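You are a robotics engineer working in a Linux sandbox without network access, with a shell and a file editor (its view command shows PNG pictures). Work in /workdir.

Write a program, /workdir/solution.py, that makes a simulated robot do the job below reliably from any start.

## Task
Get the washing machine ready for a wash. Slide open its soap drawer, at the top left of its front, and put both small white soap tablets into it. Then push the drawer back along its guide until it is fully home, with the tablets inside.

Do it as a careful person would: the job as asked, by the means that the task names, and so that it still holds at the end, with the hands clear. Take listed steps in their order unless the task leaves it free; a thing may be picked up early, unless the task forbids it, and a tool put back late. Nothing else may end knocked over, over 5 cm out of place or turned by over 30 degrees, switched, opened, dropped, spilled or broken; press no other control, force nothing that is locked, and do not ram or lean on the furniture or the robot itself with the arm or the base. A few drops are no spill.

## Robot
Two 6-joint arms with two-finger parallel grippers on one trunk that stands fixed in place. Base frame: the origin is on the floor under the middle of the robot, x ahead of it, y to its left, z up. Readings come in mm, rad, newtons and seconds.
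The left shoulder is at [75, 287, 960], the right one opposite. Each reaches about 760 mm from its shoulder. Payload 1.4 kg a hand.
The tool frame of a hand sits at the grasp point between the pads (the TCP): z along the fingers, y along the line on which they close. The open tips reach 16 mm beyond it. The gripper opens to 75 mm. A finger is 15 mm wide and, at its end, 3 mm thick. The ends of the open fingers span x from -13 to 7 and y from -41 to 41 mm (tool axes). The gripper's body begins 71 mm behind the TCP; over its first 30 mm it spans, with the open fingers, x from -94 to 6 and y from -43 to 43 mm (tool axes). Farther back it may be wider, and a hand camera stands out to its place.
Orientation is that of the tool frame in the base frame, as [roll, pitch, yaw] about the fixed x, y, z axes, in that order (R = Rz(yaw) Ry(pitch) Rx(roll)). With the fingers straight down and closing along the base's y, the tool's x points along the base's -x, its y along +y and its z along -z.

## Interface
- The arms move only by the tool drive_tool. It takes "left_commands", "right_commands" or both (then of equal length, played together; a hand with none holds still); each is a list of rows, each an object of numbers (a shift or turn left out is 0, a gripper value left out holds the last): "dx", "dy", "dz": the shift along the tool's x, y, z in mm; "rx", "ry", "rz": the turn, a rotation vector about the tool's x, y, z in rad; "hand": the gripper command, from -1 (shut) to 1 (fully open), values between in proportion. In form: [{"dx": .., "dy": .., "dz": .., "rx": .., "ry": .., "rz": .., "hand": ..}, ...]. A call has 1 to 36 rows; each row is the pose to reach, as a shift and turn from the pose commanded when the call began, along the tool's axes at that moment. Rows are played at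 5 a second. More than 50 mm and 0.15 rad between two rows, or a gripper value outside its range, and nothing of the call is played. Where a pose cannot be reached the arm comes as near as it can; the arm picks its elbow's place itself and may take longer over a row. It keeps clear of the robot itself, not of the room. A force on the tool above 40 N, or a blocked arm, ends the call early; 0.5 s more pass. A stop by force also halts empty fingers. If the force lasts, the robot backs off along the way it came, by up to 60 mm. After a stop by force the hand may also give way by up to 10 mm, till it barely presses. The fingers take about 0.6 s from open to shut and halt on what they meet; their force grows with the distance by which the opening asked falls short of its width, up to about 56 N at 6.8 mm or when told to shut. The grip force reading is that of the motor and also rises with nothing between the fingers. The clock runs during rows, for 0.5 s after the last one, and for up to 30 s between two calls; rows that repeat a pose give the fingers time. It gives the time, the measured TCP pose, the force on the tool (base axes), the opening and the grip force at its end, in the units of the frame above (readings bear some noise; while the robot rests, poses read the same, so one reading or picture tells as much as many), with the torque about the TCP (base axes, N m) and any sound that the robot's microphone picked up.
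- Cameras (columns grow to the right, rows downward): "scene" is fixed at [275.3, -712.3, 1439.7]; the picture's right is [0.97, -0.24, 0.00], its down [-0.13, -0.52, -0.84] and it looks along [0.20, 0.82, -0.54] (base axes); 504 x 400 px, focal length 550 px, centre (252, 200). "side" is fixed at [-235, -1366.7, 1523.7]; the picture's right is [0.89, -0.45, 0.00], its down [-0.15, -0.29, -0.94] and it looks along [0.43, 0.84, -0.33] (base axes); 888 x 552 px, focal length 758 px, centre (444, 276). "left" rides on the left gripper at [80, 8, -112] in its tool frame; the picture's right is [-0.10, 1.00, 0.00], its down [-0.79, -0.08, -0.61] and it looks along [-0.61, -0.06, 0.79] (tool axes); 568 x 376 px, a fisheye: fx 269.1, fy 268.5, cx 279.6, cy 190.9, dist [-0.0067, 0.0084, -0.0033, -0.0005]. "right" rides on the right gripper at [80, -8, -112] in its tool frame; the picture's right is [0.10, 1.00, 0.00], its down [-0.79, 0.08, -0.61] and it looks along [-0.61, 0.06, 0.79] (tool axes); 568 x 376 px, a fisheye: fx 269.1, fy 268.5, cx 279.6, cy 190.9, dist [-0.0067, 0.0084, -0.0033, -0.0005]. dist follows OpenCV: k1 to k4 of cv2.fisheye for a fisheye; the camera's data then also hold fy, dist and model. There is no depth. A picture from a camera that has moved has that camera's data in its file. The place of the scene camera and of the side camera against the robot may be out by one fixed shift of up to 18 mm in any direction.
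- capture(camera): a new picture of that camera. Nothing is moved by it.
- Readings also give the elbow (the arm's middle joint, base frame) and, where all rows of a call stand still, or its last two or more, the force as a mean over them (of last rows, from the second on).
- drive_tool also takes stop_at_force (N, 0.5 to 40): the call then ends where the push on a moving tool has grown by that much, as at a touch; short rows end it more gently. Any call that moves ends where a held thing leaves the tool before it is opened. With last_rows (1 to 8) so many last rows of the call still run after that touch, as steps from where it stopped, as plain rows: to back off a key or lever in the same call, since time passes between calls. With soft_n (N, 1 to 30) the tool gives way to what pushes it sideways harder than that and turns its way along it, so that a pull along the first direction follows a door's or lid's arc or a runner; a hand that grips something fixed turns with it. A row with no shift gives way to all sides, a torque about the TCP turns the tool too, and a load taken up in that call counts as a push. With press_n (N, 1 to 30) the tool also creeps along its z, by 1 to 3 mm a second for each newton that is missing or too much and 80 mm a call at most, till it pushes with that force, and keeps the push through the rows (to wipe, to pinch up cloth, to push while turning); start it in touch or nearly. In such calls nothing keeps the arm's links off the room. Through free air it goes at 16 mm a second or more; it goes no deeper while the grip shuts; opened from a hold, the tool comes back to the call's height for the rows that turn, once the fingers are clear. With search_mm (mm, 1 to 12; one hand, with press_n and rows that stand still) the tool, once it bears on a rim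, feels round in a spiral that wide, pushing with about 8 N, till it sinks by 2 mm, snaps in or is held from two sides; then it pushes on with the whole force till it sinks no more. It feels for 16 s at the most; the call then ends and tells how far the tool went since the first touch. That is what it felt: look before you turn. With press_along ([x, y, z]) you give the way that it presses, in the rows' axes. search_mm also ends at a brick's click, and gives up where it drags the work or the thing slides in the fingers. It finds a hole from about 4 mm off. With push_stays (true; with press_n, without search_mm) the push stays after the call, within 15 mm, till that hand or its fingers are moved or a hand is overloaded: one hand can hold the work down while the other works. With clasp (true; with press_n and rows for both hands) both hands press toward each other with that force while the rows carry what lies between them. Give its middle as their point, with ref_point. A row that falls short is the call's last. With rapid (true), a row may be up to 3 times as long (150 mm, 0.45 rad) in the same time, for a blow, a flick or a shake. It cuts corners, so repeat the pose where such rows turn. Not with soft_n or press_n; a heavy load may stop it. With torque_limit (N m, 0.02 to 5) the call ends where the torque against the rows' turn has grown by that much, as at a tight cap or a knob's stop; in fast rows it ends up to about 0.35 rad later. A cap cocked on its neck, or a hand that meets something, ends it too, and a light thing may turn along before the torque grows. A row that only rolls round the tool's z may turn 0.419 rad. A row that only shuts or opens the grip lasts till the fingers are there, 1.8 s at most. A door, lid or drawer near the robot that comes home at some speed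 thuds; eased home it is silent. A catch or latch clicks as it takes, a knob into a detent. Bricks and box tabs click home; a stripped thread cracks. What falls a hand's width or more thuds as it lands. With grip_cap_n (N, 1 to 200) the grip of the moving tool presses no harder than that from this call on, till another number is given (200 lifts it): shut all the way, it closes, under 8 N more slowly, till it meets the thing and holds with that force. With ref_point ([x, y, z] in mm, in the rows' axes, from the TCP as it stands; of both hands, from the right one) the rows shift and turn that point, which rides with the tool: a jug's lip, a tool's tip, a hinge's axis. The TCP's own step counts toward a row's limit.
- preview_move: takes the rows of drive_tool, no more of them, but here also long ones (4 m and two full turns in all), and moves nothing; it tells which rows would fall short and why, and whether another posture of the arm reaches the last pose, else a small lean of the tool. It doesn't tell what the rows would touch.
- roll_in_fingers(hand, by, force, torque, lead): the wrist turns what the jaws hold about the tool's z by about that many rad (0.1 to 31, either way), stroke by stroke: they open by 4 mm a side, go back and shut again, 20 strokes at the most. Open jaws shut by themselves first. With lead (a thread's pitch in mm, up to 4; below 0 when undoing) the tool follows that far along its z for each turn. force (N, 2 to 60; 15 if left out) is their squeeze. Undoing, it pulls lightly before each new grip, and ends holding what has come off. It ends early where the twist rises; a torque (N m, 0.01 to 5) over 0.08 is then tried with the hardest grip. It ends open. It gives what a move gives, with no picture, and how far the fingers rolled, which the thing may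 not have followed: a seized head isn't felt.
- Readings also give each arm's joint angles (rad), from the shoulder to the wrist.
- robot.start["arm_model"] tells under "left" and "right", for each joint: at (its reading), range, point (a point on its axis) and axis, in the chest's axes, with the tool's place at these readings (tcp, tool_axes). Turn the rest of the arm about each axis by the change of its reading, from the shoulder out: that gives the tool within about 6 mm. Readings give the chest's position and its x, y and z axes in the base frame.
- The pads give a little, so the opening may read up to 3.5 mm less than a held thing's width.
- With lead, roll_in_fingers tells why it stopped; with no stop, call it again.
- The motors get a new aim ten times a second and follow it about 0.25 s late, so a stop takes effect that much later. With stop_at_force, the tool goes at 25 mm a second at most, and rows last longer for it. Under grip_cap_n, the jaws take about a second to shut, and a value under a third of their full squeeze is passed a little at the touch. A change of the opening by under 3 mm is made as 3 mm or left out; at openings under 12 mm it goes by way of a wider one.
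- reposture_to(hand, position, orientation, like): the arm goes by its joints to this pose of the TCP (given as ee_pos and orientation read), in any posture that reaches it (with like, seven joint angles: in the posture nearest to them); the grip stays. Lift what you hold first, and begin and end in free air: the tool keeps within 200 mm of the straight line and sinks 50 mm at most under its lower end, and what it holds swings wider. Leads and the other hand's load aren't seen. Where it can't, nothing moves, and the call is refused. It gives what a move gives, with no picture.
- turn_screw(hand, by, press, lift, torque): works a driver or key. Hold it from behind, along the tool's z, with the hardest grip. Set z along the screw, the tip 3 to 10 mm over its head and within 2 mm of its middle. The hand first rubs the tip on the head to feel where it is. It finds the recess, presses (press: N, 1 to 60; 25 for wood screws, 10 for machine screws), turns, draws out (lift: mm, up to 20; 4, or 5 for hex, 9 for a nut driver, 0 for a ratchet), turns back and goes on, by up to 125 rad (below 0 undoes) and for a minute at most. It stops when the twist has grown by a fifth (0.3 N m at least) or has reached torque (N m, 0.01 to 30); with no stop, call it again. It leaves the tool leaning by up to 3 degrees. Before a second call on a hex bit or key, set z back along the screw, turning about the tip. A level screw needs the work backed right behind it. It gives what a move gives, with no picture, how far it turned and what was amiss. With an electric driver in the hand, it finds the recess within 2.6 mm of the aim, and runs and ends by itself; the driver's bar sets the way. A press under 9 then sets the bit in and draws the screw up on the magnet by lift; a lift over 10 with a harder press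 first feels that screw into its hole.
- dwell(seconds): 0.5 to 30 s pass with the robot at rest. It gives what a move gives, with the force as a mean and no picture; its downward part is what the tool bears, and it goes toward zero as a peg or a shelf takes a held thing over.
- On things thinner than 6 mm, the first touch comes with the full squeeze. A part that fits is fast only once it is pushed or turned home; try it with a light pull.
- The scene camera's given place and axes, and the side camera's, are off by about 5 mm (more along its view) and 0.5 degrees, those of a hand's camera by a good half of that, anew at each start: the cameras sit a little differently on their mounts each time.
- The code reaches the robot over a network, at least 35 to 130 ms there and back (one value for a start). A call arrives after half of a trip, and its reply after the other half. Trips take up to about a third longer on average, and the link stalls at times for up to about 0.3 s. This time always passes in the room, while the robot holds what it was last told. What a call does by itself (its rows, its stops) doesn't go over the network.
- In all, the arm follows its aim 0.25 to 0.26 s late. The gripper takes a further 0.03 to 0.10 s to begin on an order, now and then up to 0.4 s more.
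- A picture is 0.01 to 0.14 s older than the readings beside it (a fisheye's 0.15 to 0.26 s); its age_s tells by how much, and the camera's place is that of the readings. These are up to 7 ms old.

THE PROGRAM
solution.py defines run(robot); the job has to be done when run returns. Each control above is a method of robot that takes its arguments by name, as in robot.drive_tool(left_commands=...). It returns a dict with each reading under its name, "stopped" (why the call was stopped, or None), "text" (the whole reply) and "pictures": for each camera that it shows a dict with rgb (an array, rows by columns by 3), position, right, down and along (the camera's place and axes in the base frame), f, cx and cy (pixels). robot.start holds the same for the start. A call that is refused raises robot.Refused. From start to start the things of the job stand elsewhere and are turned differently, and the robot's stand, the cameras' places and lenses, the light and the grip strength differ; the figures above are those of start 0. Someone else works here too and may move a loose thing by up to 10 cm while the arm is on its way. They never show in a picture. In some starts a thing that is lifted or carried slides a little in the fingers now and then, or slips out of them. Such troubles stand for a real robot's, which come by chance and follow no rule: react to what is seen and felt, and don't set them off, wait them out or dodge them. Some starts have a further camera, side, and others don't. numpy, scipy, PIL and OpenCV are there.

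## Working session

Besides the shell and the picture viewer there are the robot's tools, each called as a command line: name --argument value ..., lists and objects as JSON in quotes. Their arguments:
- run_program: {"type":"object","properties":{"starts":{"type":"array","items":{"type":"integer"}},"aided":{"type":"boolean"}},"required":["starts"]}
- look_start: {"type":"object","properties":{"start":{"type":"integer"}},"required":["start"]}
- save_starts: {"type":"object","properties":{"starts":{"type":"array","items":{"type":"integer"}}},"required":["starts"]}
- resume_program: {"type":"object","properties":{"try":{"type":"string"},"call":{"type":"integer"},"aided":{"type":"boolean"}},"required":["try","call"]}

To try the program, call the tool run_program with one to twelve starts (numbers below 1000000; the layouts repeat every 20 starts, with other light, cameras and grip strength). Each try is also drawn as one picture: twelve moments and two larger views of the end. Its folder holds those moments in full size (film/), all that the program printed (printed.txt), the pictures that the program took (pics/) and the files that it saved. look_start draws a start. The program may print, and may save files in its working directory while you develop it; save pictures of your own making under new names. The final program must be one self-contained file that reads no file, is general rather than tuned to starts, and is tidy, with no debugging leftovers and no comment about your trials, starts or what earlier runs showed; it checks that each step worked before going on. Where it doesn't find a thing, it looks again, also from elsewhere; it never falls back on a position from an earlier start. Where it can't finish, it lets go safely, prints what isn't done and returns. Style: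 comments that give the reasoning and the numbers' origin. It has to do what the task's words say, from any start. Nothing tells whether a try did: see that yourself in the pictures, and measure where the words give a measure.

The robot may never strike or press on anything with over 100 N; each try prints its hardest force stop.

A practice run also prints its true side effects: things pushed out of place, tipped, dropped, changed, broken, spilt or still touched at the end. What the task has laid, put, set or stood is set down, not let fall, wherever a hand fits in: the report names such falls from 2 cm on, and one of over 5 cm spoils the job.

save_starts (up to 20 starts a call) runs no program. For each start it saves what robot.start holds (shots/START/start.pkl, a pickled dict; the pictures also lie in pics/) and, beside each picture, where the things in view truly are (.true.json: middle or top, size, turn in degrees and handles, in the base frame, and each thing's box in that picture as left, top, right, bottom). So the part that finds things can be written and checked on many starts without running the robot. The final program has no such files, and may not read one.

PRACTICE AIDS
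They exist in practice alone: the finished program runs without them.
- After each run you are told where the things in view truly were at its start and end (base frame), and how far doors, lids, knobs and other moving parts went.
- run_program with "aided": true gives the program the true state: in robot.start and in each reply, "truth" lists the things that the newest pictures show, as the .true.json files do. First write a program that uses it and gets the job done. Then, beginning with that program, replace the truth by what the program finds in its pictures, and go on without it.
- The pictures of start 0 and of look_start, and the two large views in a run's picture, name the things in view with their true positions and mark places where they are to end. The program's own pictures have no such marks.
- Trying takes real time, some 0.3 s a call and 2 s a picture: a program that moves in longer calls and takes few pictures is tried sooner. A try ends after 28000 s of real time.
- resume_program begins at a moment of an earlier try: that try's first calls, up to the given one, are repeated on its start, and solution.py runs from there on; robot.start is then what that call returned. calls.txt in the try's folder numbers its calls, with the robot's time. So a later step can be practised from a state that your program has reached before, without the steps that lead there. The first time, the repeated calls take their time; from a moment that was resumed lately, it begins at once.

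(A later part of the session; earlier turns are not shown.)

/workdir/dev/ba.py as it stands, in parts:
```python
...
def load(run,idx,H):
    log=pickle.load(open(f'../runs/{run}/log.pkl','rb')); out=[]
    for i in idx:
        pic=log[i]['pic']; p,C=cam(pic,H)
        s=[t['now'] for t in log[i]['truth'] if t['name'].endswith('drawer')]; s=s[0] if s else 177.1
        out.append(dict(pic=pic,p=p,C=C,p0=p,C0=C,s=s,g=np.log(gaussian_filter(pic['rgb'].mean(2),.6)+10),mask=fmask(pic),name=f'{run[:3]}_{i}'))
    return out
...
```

```bash
cd /workdir; cat dev/ba.py; echo ------; cat dev/ba2.py; echo ------; cat dev/fing.py; echo -----; cat dev/plan0.py; echo ----; cat dev/e5.py; echo; cat dev/view.py
```

```text
from geo import *
from scipy.optimize import least_squares
from scipy.ndimage import map_coordinates, gaussian_filter
import sys
G=dict(f=22.,zs1=826.,zs0=727.,us=110.,ul=-102.,ur=498.,du0=320.,du1=475.,dz0=776.,dz1=806.,dd=21.,cu=185.,cz=776.,cd=-2.,cr=23.,
       hu0=-60.,hu1=60.,hz1=764.,hz0=739.,hd=-2.,pt=18.,pu0=-100.,pu1=108.,pz1=824.,pz0=729.,w0=-83.,w1=2.,w2=46.,w3=90.,zr=800.,zr2=800.,top=850.,br=8.,bd=19.,fw=46.,tf=24.)
def edges(g,s):
    E=[];f=g['f']
    def L(n,a,b,k): E.append((n,np.array(a,float),np.array(b,float),k))
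    u0=g['ul']+8 if s<5 else g['us']+8
    L('seam1',(u0,f,g['zs1']),(g['ur']-8,f,g['zs1']),'dark'); L('seam0',(u0,f,g['zs0']),(g['ur']-8,f,g['zs0']),'dark')
    if s<5: L('seamv',(g['us'],f,g['zs0']+5),(g['us'],f,g['zs1']-5),'dark')
    c=[(g['du0'],g['dd'],g['dz0']),(g['du1'],g['dd'],g['dz0']),(g['du1'],g['dd'],g['dz1']),(g['du0'],g['dd'],g['dz1'])]
    for i in range(4): L('disp',c[i],c[(i+1)%4],'step')
    t=np.linspace(0,2*np.pi,17); c=[(g['cu']+g['cr']*np.cos(a),g['cd'],g['cz']+g['cr']*np.sin(a)) for a in t]
    for i in range(16): L('dial',c[i],c[i+1],'step')
    hd=g['hd']-s
    L('h',(g['hu0'],hd,g['hz0']),(g['hu1'],hd,g['hz0']),'step');L('h',(g['hu0'],hd,g['hz1']),(g['hu1'],hd,g['hz1']),'step')
    for k in('hu0','hu1'): L('h',(g[k],hd,g['hz0']),(g[k],hd,g['hz1']),'step'); L('h',(g[k],hd,g['hz1']),(g[k],f-s,g['hz1']),'step')
    L('h',(g['hu0'],f-s,g['hz1']),(g['hu1'],f-s,g['hz1']),'step')
    L('left',(g['ul'],f+10,g['top']-2),(g['ul'],f+300,g['top']-2),'step')
    L('leftv',(g['ul'],f+2,450),(g['ul'],f+2,720),'step')
    for bu in (339.7,444.6):
        c=[(bu+g['br']*np.cos(a),g['bd'],760+g['br']*np.sin(a)) for a in t[::2]]
        for i in range(8): L('btn',c[i],c[i+1],'step')
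    L('right',(g['ur'],f+2,450),(g['ur'],f+2,720),'step')
    if s>50:
        b=f+g['pt']-s
        L('fw',(g['w0']+8,g['fw']-s,g['zr']),(g['w3']-8,g['fw']-s,g['zr']),'bright')
        b=f+g['pt']-s
        for k in('w0','w1','w2','w3'):
            z=g['zr'] if k in('w0','w3') else g['zr2']
            L(k,(g[k],b+8,z),(g[k],f-5,z),'bright')
        L('pb',(g['pu0']+5,b,g['pz1']),(g['pu1']-5,b,g['pz1']),'step')
        for k in('pu0','pu1'): L('ps',(g[k],f-s+2,g['pz0']+5),(g[k],f-s+2,g['pz1']-5),'step')
        L('p0',(g['pu0']+5,f-s,g['pz0']),(g['pu1']-5,f-s,g['pz0']),'step')
        L('slab',(g['ul']+10,g['tf'],g['zs1']+2),(g['us']-10,g['tf'],g['zs1']+2),'step')
    return E
def boxes(g,s):
    f=g['f']
    return [((g['ul']+2,f+3,0),(g['ur'],600,g['top']-4)),((g['pu0']+1,f-s+2.5,g['pz0']+1),(g['pu1']-1,f+g['pt']-s-1,g['pz1']-1)),((g['hu0']+1,g['hd']-s+1,g['hz0']+1),(g['hu1']-1,f-s-1,g['hz1']-1)),
            ((g['w0']-1,f-s+5,738),(g['w0']+1,f+5,g['zr']-3)),((g['w3']-1,f-s+5,738),(g['w3']+1,f+5,g['zr']-3)),((g['w0'],f-s+5,738),(g['w3'],f+5,770)),((165,g['cd']+2,756),(205,f,796))]
def visible(p,P,B):
    v=np.ones(len(P),bool); D=P-p
    for lo,hi in B:
        a=(np.array(lo)-p)/D; b=(np.array(hi)-p)/D
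        t0=np.minimum(a,b).max(1); t1=np.maximum(a,b).min(1)
        v&=~((t0<t1)&(t0<1)&(t1>0))
    return v
def samples(g,s,ns=None):
    E=edges(g,s); ns=ns or [max(1,int(np.linalg.norm(b-a)/7)) for _,a,b,_ in E]
    P=[];T=[];K=[];Nm=[]
    for (nm,a,b,k),n in zip(E,ns):
        t=(np.arange(n)+.5)/n; P.append(a+t[:,None]*(b-a)); T+=[(b-a)/np.linalg.norm(b-a)]*n; K+=[k]*n; Nm+=[nm]*n
    return np.vstack(P),np.array(T),np.array(K),ns,np.array(Nm)
def fmask(pic):
    g=cv2.GaussianBlur(pic['rgb'].mean(2),(0,0),1); m=(g<72).astype(np.uint8); m[:150]=0; m[:,:90]=0;m[:,470:]=0
    m=cv2.morphologyEx(m,cv2.MORPH_OPEN,np.ones((3,3))); n,l=cv2.connectedComponents(m); m=(l==l[350,280])
    m[310:]=1
    yy,xx=np.mgrid[:376,:568]; m|=np.hypot(xx-280,yy-191)>280
    return cv2.dilate(m.astype(np.uint8),np.ones((9,9)))>0
def measure(im,g,R):
    pic=im['pic']; p,C=im['p'],im['C']; P,T,K,ns,Nm=samples(g,im['s'])
    x=proj(pic,p,C,P); t=proj(pic,p,C,P+T)-x; t/=np.linalg.norm(t,axis=1)[:,None]; n=np.c_[-t[:,1],t[:,0]]
    ok=visible(p,P,boxes(g,im['s']))&(x[:,0]>6)&(x[:,0]<561)&(x[:,1]>6)&(x[:,1]<369)
    xi=np.clip(x,0,[567,375]).astype(int); ok&=~im['mask'][xi[:,1],xi[:,0]]
    o=np.arange(-R-2,R+2.01,.25)
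    X=x[:,None,None]+o[None,:,None,None]*n[:,None,None]+np.arange(-2,3)[None,None,:,None]*t[:,None,None]
    I=map_coordinates(im['g'],[X[...,1],X[...,0]],order=1,mode='nearest').mean(2)
    d1=np.abs(I[:,12:-4]-I[:,4:-12]); d2=np.minimum(I[:,16:],I[:,:-16])-I[:,8:-8]; d3=I[:,8:-8]-np.maximum(I[:,16:],I[:,:-16])
    r=np.where((K=='step')[:,None],d1,np.where((K=='dark')[:,None],d2,d3)); j=r.argmax(1); w=r.max(1)
    ok&=(w>.03)&(j>0)&(j<r.shape[1]-1)
    return dict(ok=ok,x=x+o[8:-8][j][:,None]*n,n=n,w=np.minimum(w/.15,1)**.5,ns=ns,Nm=Nm)
def draw(im,g,sc=2):
    v=cv2.resize(im['pic']['rgb'][:,:,::-1],None,fx=sc,fy=sc,interpolation=cv2.INTER_CUBIC); P,T,K,ns,_=samples(g,im['s'])
    x=proj(im['pic'],im['p'],im['C'],P); vis=visible(im['p'],P,boxes(g,im['s']))
    for q,k in zip(x[vis],K[vis]): cv2.circle(v,tuple(((q+.5)*sc-.5).round().astype(int).tolist()),1,{'step':(0,255,0),'dark':(0,0,255),'bright':(255,0,0)}[k],-1)
    return v
def load(run,idx,H):
    log=pickle.load(open(f'../runs/{run}/log.pkl','rb')); out=[]
    for i in idx:
        pic=log[i]['pic']; p,C=cam(pic,H)
        s=[t['now'] for t in log[i]['truth'] if t['name'].endswith('drawer')]; s=s[0] if s else 177.1
        out.append(dict(pic=pic,p=p,C=C,p0=p,C0=C,s=s,g=np.log(gaussian_filter(pic['rgb'].mean(2),.6)+10),mask=fmask(pic),name=f'{run[:3]}_{i}'))
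    return out
def fit1(im,g,R):
    m=measure(im,g,R); P=samples(g,im['s'])[0][m['ok']]
    def f(v):
        e=((proj(im['pic'],im['p0']+v[:3],rot(v[3:])@im['C0'],P)-m['x'][m['ok']])*m['n'][m['ok']]).sum(1)*m['w'][m['ok']]
        return np.r_[e,v[:3]/4,v[3:]/.02]
    r=least_squares(f,np.r_[im['p']-im['p0'],rv(im['C']@im['C0'].T)],loss='cauchy',f_scale=R/3,x_scale=[1,1,1,.005,.005,.005])
    im['p']=im['p0']+r.x[:3]; im['C']=rot(r.x[3:])@im['C0']; return r.x
if __name__=='__main__':
    H=[560,-79,751]
    ims=load('002_start12',[0,2,4,11],H)+load('004_start12',[1,5,6,9,10,11,12,13],H)
    for im in ims:
        for R in (10,6,4): v=fit1(im,G,R)
        print(im['name'],v[:3],np.degrees(v[3:]))
    cv2.imwrite('../pics/v.png',np.vstack([np.hstack([draw(ims[i],G,1.7) for i in r]) for r in ((0,3),(6,8),(9,11))]))
------
from ba import *
import warnings; warnings.simplefilter('ignore')
from scipy.sparse import lil_matrix
H=[560,-79,751]
ims=load('002_start12',[0,1,2,3,4,7,9,10,11,12],H)+load('004_start12',[0,1,3,4,5,6,9,10,11,12,13,14],H)+load('003_start12',[0,1,12,15,16],H)
G.update(f=24,ul=-105,ur=490,du0=315,du1=462,dz0=781,dz1=810,dd=22,cd=1,cr=20.5,hd=-1,tf=25,w0=-81,w3=91,zr=813,zr2=803,w1=3,w2=47,pt=20,pz0=731,hu0=-57,hu1=63,hz1=765,hz0=742)
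for im in ims:
    for R in (12,8,5): v=fit1(im,G,R)
free=[k for k in G if k not in('f','cu','cz','top')]
for it,R in enumerate((6,5,4,3,3,2.5,2.5)):
    ms=[measure(im,G,R) for im in ims]; g0=np.array([G[k] for k in free])
    def f(v):
        g=dict(G); g.update(zip(free,v[:len(free)])); out=[]; cache={}
        for i,(im,m) in enumerate(zip(ims,ms)):
            w=v[len(free)+6*i:][:6]; key=(im['s'],tuple(m['ns']))
            if key not in cache: cache[key]=samples(g,im['s'],m['ns'])[0]
            P=cache[key][m['ok']]
            e=((proj(im['pic'],im['p0']+w[:3],rot(w[3:])@im['C0'],P)-m['x'][m['ok']])*m['n'][m['ok']]).sum(1)*m['w'][m['ok']]
            out.append(np.r_[e,w[:3]/8,w[3:]/.04])
        f.l=[len(o) for o in out]
        return np.concatenate(out+[(v[:len(free)]-g0)/10])
    v0=np.concatenate([g0]+[np.r_[im['p']-im['p0'],rv(im['C']@im['C0'].T)] for im in ims])
    v=v0.copy(); nf=len(free)
    for k in range(4):
        e=f(v); J=np.zeros((len(e),len(v))); off=np.r_[0,np.cumsum(f.l)]
        for j in range(nf): d=v*0; d[j]=.01; J[:,j]=(f(v+d)-e)/.01
        for j in range(6):
            h=.01 if j<3 else 1e-4; d=v*0; d[nf+j::6]=h; de=(f(v+d)-e)/h
            for i in range(len(ims)): J[off[i]:off[i+1],nf+6*i+j]=de[off[i]:off[i+1]]
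        w=1/(1+(e/(R/4))**2); v-=np.linalg.solve(J.T@(J*w[:,None]),J.T@(e*w))
    G.update(zip(free,v[:nf]))
    for i,im in enumerate(ims): w=v[nf+6*i:][:6]; im['p']=im['p0']+w[:3]; im['C']=rot(w[3:])@im['C0']
    print(R,np.median(abs(e)))
print({k:round(float(v),1) for k,v in G.items()})
for im in ims:
    dR=im['C']@im['C0'].T
    tcp=np.array([0,-13.,137.5]); 
    print(im['name'],im['p']-im['p0'],np.degrees(rv(dR)),'tcp',im['p']+im['C']@[0,-3,138]-im['p0']-im['C0']@[0,-3,138])
pickle.dump((G,ims),open('ba.pkl','wb'))
cv2.imwrite('../pics/v.png',np.vstack([np.hstack([draw(ims[i],G,1.7) for i in r]) for r in ((15,17),(18,20))]))
------
from geo import *
from scipy.ndimage import map_coordinates, gaussian_filter
import warnings; warnings.simplefilter('ignore')
F=dict(zt=14.,t0=2.5,z1=-11.,t1=7.,z2=-52.,t2=23.,xb=-8.,x3=-30.,x4=-55.,xf=7.,y0=0.,z5=-64.)
def fs(g,gap):
    P=[];T=[]
    for s in(1,-1):
        o=[(g['xf'],g['t2'],g['z2']),(g['xf'],g['t1'],g['z1']),(g['xf'],g['t0'],g['zt']),(g['xf'],g['y0'],g['zt']),(g['xb'],g['y0'],g['zt']),(g['x3'],g['y0'],-9),(g['x4'],g['y0'],-37)]
        o=np.array(o,float); o[:,1]=s*(o[:,1]+gap/2)
        for a,b,n in zip(o[:-1],o[1:],(10,8,3,4,8,8)):
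            t=(np.arange(n)+.5)/n; P.append(a+t[:,None]*(b-a)); T+=[s*(b-a)/np.linalg.norm(b-a)]*n
    return np.vstack(P),np.array(T)
ims=[]
def add(pic,l,h,grp):
    P=np.array(l[h+'_ee_pos']); R=Ro.from_euler('xyz',l[h+'_orientation']).as_matrix()
    C=np.array([pic['right'],pic['down'],pic['along']]).T
    ims.append(dict(pic=pic,p0=R.T@(pic['position']-P),C0=R.T@C,gap=l[h+'_finger_gap'],g=np.log(gaussian_filter(pic['rgb'].mean(2),.6)+10),grp=grp))
k=0
for i in range(20):
    s=pickle.load(open(f'../shots/{i}/start.pkl','rb'))
    for h in('left','right'): add(s['pictures'][h],s,h,k); k+=1
l=pickle.load(open('../runs/006_start6/log.pkl','rb'))
for i in (1,3,5): add(l[i]['pic'],l[i]['last'],'right',13)
l=pickle.load(open('../runs/004_start12/log.pkl','rb'))
for i in (0,1,5): add(l[i]['pic'],l[i]['last'],'left',24)
print(ims[0]['p0'],ims[1]['p0'],ims[3]['p0']); print(np.round(ims[1]['C0'],4).tolist())
V=np.zeros((40,6)); free=[k for k in F if k not in('xf','z5')]
def meas(im,R):
    v=V[im['grp']]; p=im['p0']+v[:3]; C=rot(v[3:])@im['C0']; P,T=fs(F,im['gap']); pic=im['pic']
    x=proj(pic,p,C,P); t=proj(pic,p,C,P+T*.1)-x; t/=np.linalg.norm(t,axis=1)[:,None]; n=np.c_[-t[:,1],t[:,0]]
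    o=np.arange(-R-1,R+1.01,.25); X=x[:,None]+o[None,:,None]*n[:,None]
    I=np.exp(map_coordinates(im['g'],[X[...,1],X[...,0]],order=1,mode='nearest')); r=I[:,8:]-I[:,:-8]
    j=r.argmax(1); return dict(x=x+o[4:-4][j][:,None]*n,n=n,w=1.*(r.max(1)>15)*(j>0)*(j<r.shape[1]-1))
for R in(14,10,6,4,3,3,2):
    ms=[meas(im,R) for im in ims]; nf=len(free); g0=np.array([F[k] for k in free])
    def f(v):
        g=dict(F); g.update(zip(free,v[:nf])); W=v[nf:].reshape(40,6); out=[]
        for im,m in zip(ims,ms):
            w=W[im['grp']]; out.append(((proj(im['pic'],im['p0']+w[:3],rot(w[3:])@im['C0'],fs(g,im['gap'])[0])-m['x'])*m['n']).sum(1)*m['w'])
        return np.concatenate(out+[(W/[2.5,2.5,2.5,.005,.005,.005]).ravel()*.5,(v[:nf]-g0)/5])
    v=np.r_[g0,V.ravel()]; grp=np.r_[np.repeat([im['grp'] for im in ims],len(ms[0]['w'])),np.repeat(np.arange(40),6)]; ne=len(ims)*len(ms[0]['w'])
    for k in range(4):
        e=f(v); J=np.zeros((len(e),len(v)))
        for j in range(nf): d=v*0; d[j]=.01; J[:,j]=(f(v+d)-e)/.01
        for j in range(6):
            h=.01 if j<3 else 1e-4; d=v*0; d[nf+j::6]=h; de=(f(v+d)-e)/h; J[np.arange(len(grp)),nf+6*grp+j]=de[:len(grp)]
        w=1/(1+(e/(R/4))**2); w[ne:]=1; v-=np.linalg.solve(J.T@(J*w[:,None]),J.T@(e*w))
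    F.update(zip(free,v[:nf])); V=v[nf:].reshape(40,6); print(R,np.median(abs(e[:ne])),np.mean([m['w'].mean() for m in ms]))
print({k:round(float(v),1) for k,v in F.items()}); print(V[:,:3].mean(0),V[:,:3].std(0),np.degrees(V[:,3:]).std(0)*10); print(V[::2,:3].mean(0),V[1::2,:3].mean(0),V[25])
out=[]
for im in (ims[1],ims[41]):
    v=V[im['grp']]; x=proj(im['pic'],im['p0']+v[:3],rot(v[3:])@im['C0'],fs(F,im['gap'])[0])
    a=cv2.resize(im['pic']['rgb'][:,:,::-1],None,fx=3,fy=3,interpolation=cv2.INTER_CUBIC)
    for q in x: cv2.circle(a,tuple((q*3+1).round().astype(int).tolist()),1,(0,255,0),-1)
    out.append(a[420:1020,270:1400])
cv2.imwrite('../pics/v.png',np.vstack(out))
-----
from geo import *
BASE={'left':np.array([60,300,960.]),'right':np.array([60,-300,960.])}
L1,L2,B=264.,np.hypot(245,60),np.arctan2(60,245)
def ikv(h,p,R):
    W=p-R@np.array([44,0,166.3])-BASE[h]
    az=np.arctan2(W[...,1],W[...,0]); o=az*0; e=np.stack([np.cos(az),np.sin(az),o],-1); l=np.stack([-np.sin(az),np.cos(az),o],-1)
    z=R[...,2]+0*W; x=R[...,0]+0*W; pit=np.arctan2(-z[...,2],(z*e).sum(-1)); yaw=np.arcsin(np.clip((z*l).sum(-1),-1,1))
    x0=-e*np.sin(pit)[...,None]-Z*np.cos(pit)[...,None]; y0=np.cross(z,x0)
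    q6=np.arctan2((x*y0).sum(-1),(x*x0).sum(-1))
    r=(W*e).sum(-1)-20-74*np.cos(pit); zz=W[...,2]+74*np.sin(pit); D=np.hypot(r,zz)
    bend=np.arccos(np.clip((D*D-L1*L1-L2*L2)/(2*L1*L2),-1,1))
    q2=np.arctan2(r,zz)-np.arctan2(L2*np.sin(bend),L1+L2*np.cos(bend)); q3=bend+B
    return np.stack([az,q2,q3,pit-(q2+q3-np.pi/2),yaw,q6],-1),D
def poly(pts,step=6):
    pts=np.array(pts,float); out=[]
    for a,b in zip(pts[:-1],pts[1:]):
        n=max(1,int(np.linalg.norm(b-a)/step)); out.append(a+(b-a)*np.arange(n)[:,None]/n)
    return np.vstack(out+[pts[-1:]])
def hand(g,side=-1):
    P=[]
    for s in(1,-1):
        for pl in ([(7,3,16),(7,7,-11),(7,23,-52),(7,23,-66),(-96,14,-64),(-96,14,-51),(-75,12,-47),(-55,9,-37),(-30,5,-9),(-8,3,16)],[(7,0,16),(7,0,-64)],[(-96,0,-51),(-75,0,-47),(-55,0,-37),(-30,0,-9),(-8,0,16)],[(7,23,-52),(-55,20,-52),(-96,14,-51)]):
            q=poly(pl); q[:,1]=s*(q[:,1]+g/2); P.append(q)
    for z in(-66,-88): P.append(poly([(6,43,z),(6,-43,z),(-94,-43,z),(-94,43,z),(6,43,z)]))
    P.append(poly([(-16,8*side,-119),(80,8*side,-119)]))
    for y in(-12,12): P.append(poly([(71,y+8*side,-120),(87,y+8*side,-104),(103,y+8*side,-120),(87,y+8*side,-136)]))
    return np.vstack(P)
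def boxes(s):
    b=[((-108,24,0),(490,620,850)),((-105,24-s,730),(107,44-s,825)),((-60,0-s,740),(60,24-s,766)),((-84,44-s,730),(91,30,741)),((-84,44-s,730),(91,48-s,814))]
    b+=[((-130,44-s,700),(-81,30,814)),((2,44-s,700),(91,30,814))]
    b.append(((158,0,750),(212,24,803)))
    b.append(((-400,-900,0),(-160,900,2000)))
    return np.array(b,float)
def clear(P,Bx):
    d=np.maximum(Bx[:,0]-P[...,None,:],P[...,None,:]-Bx[:,1])
    return (np.linalg.norm(np.maximum(d,0),axis=-1)+np.minimum(d.max(-1),0)).min((-1,-2))
def down(az,al,roll=0):
    az,al,roll=np.radians([az,al,roll])
    z=np.array([np.cos(az)*np.sin(al),np.sin(az)*np.sin(al),-np.cos(al)]); y=np.array([-np.sin(az),np.cos(az),0])
    return np.array([np.cross(y,z),y,z]).T@rot([0,0,roll])
if __name__=='__main__':
    from scipy.optimize import differential_evolution
    import sys
    Hc=hand(32)
    for H in ([701,-79],[666,-44],[666,-114],[631,-79],[595,-44],[560,-79]):
        O=np.r_[H,0]; s=195; Bx=boxes(s)
        for h in('right','left'):
            def f(v,pr=False):
                R=down(*v[:3]); tip=np.array(v[3:]); p=O+A@tip-R[:,2]*16
                q,D=ikv(h,p,R); c=clear((p+Hc@R.T-O)@A,Bx)
                pen=max(0,D-510)+100*max(0,abs(q[5])-2.02)+100*max(0,abs(q[3])-1.5)+4*max(0,3-c)
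                if pr: print(H,h,'az,tilt,roll',v[:3],'tip',v[3:],'h %.0f'%(v[5]-741),'D %.0f c %.1f'%(D,c),q)
                return v[5]+5*pen
            r=differential_evolution(f,[(-120,150),(0,70),(-180,180),(-68,-12),(44-s+20,0),(743,830)],popsize=12,maxiter=120,seed=1,tol=1e-4,polish=False); f(r.x,True); sys.stdout.flush()
----
def run(robot):
    b=Bot(robot); out=[]
    def go(p,R,**k):
        b.go('right',p,R,**k); q=np.array(b.last['right_joint angles'])[[0,1,3,4,5,6]]; c=ik('right',p,R)[0]; c[4]=np.pi/2-c[4]
        out.append((p,R,q,c,b.pose('right'),b.last['right_ft_force']))
    R=down(10,50); p=np.array([680,-130,930.])
    go(p+[-100,0,60],R)
    go(p,R,hold=2)
    for d in ([0,0,-3],[0,0,-6],[0,0,-9],[0,0,-6],[0,0,-3],[0,0,0],[0,0,3],[0,0,6],[0,0,9],[3,0,9],[6,0,9],[9,0,9],[6,0,9],[3,0,9],[0,0,9],[0,3,9],[0,6,9],[0,9,9],[0,6,9],[0,3,9],[0,0,9]):
        go(p+d,R,hold=1)
    go(p+[0,0,-30],R,hold=0); go(p+[0,0,-30],R,hold=2);go(p+[0,0,-30],R,hold=10)
    go(p+[0,0,30],R,hold=0); go(p+[0,0,30],R,hold=2); go(p,R,hold=2,step=4)
    r=robot.preview_move(right_commands=[{'dz':k} for k in (10,20,30,40,60)]); print(r['text'], r.keys())
    pickle.dump(out,open('out.pkl','wb'))

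import pickle,sys,cv2,numpy as np
log=pickle.load(open(sys.argv[1]+'/log.pkl','rb'))
sel=[int(a) for a in sys.argv[3:]] or range(len(log))
nc=int(sys.argv[2]); ims=[]
for i in sel:
    im=cv2.resize(log[i]['pic']['rgb'][:,:,::-1],(568,376)).copy(); cv2.putText(im,f"{i} {log[i]['tag']}",(5,20),0,.6,(0,255,255),2); ims.append(im)
while len(ims)%nc: ims.append(ims[0]*0)
cv2.imwrite('/workdir/pics/v.png',np.vstack([np.hstack(ims[r:r+nc]) for r in range(0,len(ims),nc)]))
```

```bash
cd /workdir/dev; cat > t3.py <<'E'
import pickle,numpy as np
np.set_printoptions(precision=2,suppress=True,linewidth=200)
o=pickle.load(open('../runs/007_start6/out.pkl','rb'))
p0=o[1][0]
for p,R,q,c,(mp,mR),f in o:
    print((p-p0).astype(int),'meas',(mp-p0).round(1),'dq(mrad)',((q-c)*1000).round(0),'F',f)
E
python3 t3.py; tail -5 ../runs/007_start6/printed.txt | cut -c1-600; cat ../shots/2/pics/*scene.true.json 2>/dev/null | head -c 3000; ls ../shots/2 ../shots/2/pics
```

```text
[-100    0   60] meas [-104.7   -0.3   60.9] dq(mrad) [  2. -14.  14.   5.   2.   8.] F [0.9, 0.8, 1.0]
[0 0 0] meas [ 1.9  2.  13. ] dq(mrad) [  3.  -6. -29.  17.   7.   9.] F [-6.3, -1.4, -0.1]
[ 0  0 -3] meas [1.  1.7 7.6] dq(mrad) [  3.  -4. -26.  18.   7.   9.] F [0.1, -0.2, 1.4]
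[ 0  0 -6] meas [0.1 1.2 0.4] dq(mrad) [  1.  -4. -17.  15.   5.   9.] F [2.0, 0.1, 1.1]
[ 0  0 -9] meas [-0.1  0.8 -3.5] dq(mrad) [  1.  -2. -15.  15.   5.   9.] F [-5.0, -0.3, 0.2]
[ 0  0 -6] meas [-0.1  1.2 -2.2] dq(mrad) [ 3. -4. -7.  6.  7.  9.] F [-7.5, -1.1, -1.5]
[ 0  0 -3] meas [0.3 1.3 1. ] dq(mrad) [ 1. -4. -4.  1.  5.  9.] F [-0.7, 0.6, -0.1]
[0 0 0] meas [0.4 1.1 4.7] dq(mrad) [ 1. -4. -5.  3.  7.  9.] F [-7.5, -2.2, -2.2]
[0 0 3] meas [0.1 1.3 7.5] dq(mrad) [ 3. -5. -2.  0.  7.  9.] F [-8.7, -2.3, -1.6]
[0 0 6] meas [-0.6  1.1  7.3] dq(mrad) [ 1. -8.  8. -6.  5.  9.] F [-5.8, -1.8, -1.6]
[0 0 9] meas [ 0.   1.4 15.5] dq(mrad) [ 3. -9. -4.  3.  7.  9.] F [-7.5, -2.1, -1.1]
[3 0 9] meas [ 2.6  1.4 16.6] dq(mrad) [  3. -15.   6.  -3.   6.   9.] F [-7.5, -1.9, -1.0]
[6 0 9] meas [ 5.7  1.6 16.9] dq(mrad) [  3. -12.  -3.   3.   5.  10.] F [-8.3, -1.2, -1.5]
[9 0 9] meas [ 8.9  2.1 16.8] dq(mrad) [ 4. -9. -6.  2.  6. 11.] F [-8.8, -1.9, -1.7]
[6 0 9] meas [6.3 0.9 5.5] dq(mrad) [  2.  16. -24.  15.   3.   8.] F [4.2, 2.3, 0.4]
[3 0 9] meas [ 3.3  0.  -1.5] dq(mrad) [ -0.  32. -34.  24.   2.   7.] F [8.3, 2.1, 0.7]
[0 0 9] meas [-0.4  0.3 -0.1] dq(mrad) [ -1.  21. -14.  14.   1.   8.] F [8.6, 2.5, 0.4]
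[0 3 9] meas [-0.4  1.7  1.4] dq(mrad) [-2. 13. -5. 10. -1.  5.] F [8.6, 1.1, -0.5]
[0 6 9] meas [-0.9  3.7  3.3] dq(mrad) [-4.  6.  1.  7. -5.  1.] F [-2.3, -1.1, -1.8]
[0 9 9] meas [-0.5  7.1  6.3] dq(mrad) [-3. -1.  6.  0. -4.  1.] F [-4.9, -2.0, -2.2]
[0 6 9] meas [-0.7  5.7  4.4] dq(mrad) [-0.  8. -3.  5. -0.  4.] F [7.0, 1.1, 1.4]
[0 3 9] meas [-2.3  3.7 -0.3] dq(mrad) [ 1. 12.  4.  6.  3.  8.] F [7.6, 3.0, 0.5]
[0 0 9] meas [-1.6  1.5 -0.2] dq(mrad) [ 3. 18. -7. 12.  5.  9.] F [8.7, 3.9, 0.9]
[  0   0 -30] meas [ -1.4   1.  -31.7] dq(mrad) [ 3. -2. 10. -4.  5.  9.] F [6.7, 2.1, 1.6]
[  0   0 -30] meas [ -1.4   1.  -31.7] dq(mrad) [ 1. -2. 10. -4.  5.  9.] F [5.1, 2.5, 0.7]
[  0   0 -30] meas [ -1.4   1.  -31.7] dq(mrad) [ 1. -2. 10. -4.  5.  9.] F [5.9, 2.7, 0.5]
[ 0  0 30] meas [ 0.3  2.  39.5] dq(mrad) [  3. -15.   2.  -9.   7.   9.] F [-12.9, -3.8, -2.3]
[ 0  0 30] meas [ 0.3  1.9 39.9] dq(mrad) [  3. -17.   2.  -9.   7.   9.] F [-8.1, -2.4, -1.6]
[0 0 0] meas [-0.7  0.3 -3.3] dq(mrad) [  1.  12. -15.  15.   3.   8.] F [5.3, 2.5, 1.6]
right hand would fall short: row 5 (row 5: the arm is stretched; short by 17.0 mm and 0.0 rad; no clear posture reaches the last pose from here; it does with the tool turned by [0.297, -0.332, 0.279] rad about the base axes) dict_keys(['stopped', 'text', 'right hand would fall short', 'truth', 'pictures'])
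{"time_s": 0.0, "things": [{"name": "washing machine soap drawer", "centre": [773.0, -156.0, 770.0], "handles": [[701.0, -79.0, 751.0]], "moves": "slides", "axis": [-0.71, 0.71, 0.0], "now": 0.0, "shut_open": [0.0, 200.0], "box": [126, 202, 236, 250]}, {"name": "dishwasher tablet", "centre": [735.0, -135.0, 857.0], "size": [36.0, 24.0, 14.0], "yaw": 10.0, "tilt": 0, "foot_top_z": [850.0, 864.0], "box": [176, 176, 197, 192]}, {"name": "dishwasher tablet", "centre": [663.0, -207.0, 857.0], "size": [36.0, 24.0, 14.0], "yaw": 119.0, "tilt": 0, "foot_top_z": [850.0, 864.0], "box": [231, 171, 246, 187]}, {"name": "washing machine power button", "centre": [477.0, -335.0, 760.0], "handles": [[475.0, -334.0, 760.0]], "moves": "slides", "axis": [0.71, -0.71, 0.0], "now": -0.0, "shut_open": [0.0, 2.0]}, {"name": "bread board", "centre": [381.0, 424.0, 1165.0], "size": [180.0, 392.0, 18.0], "yaw": -45.0, "tilt": 90, "foot_top_z": [969.0, 1361.0], "handles": [[382.0, 425.0, 1279.0]], "box": [0, 376, 17, 400]}, {"name": "washing machine program dial", "centre": [580.0, -219.0, 776.0], "handles": [[579.0, -218.0, 776.0]], "moves": "turns", "axis": [0.71, -0.71, 0.0], "pivot": [588.0, -227.0, 776.0], "now": -0.0, "shut_open": [0.0, 315.0], "box": [261, 210, 287, 233]}, {"name": "washing machine start button", "centre": [402.0, -409.0, 760.0], "handles": [[401.0, -408.0, 760.0]], "moves": "slides", "axis": [0.71, -0.71, 0.0], "now": -0.0, "shut_open": [0.0, 2.0]}]}../shots/2:
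pics
start.pkl

../shots/2/pics:
000_left.json
000_left.png
000_left.true.json
000_right.json
000_right.png
000_right.true.json
000_scene.json
000_scene.png
000_scene.true.json
000_side.json
000_side.png
000_side.true.json
```

```bash
cd /workdir; python3 dev/view.py runs/004_start12 3 0 1 3 5 6 9 10 11 13
```

```text
(no output)
```

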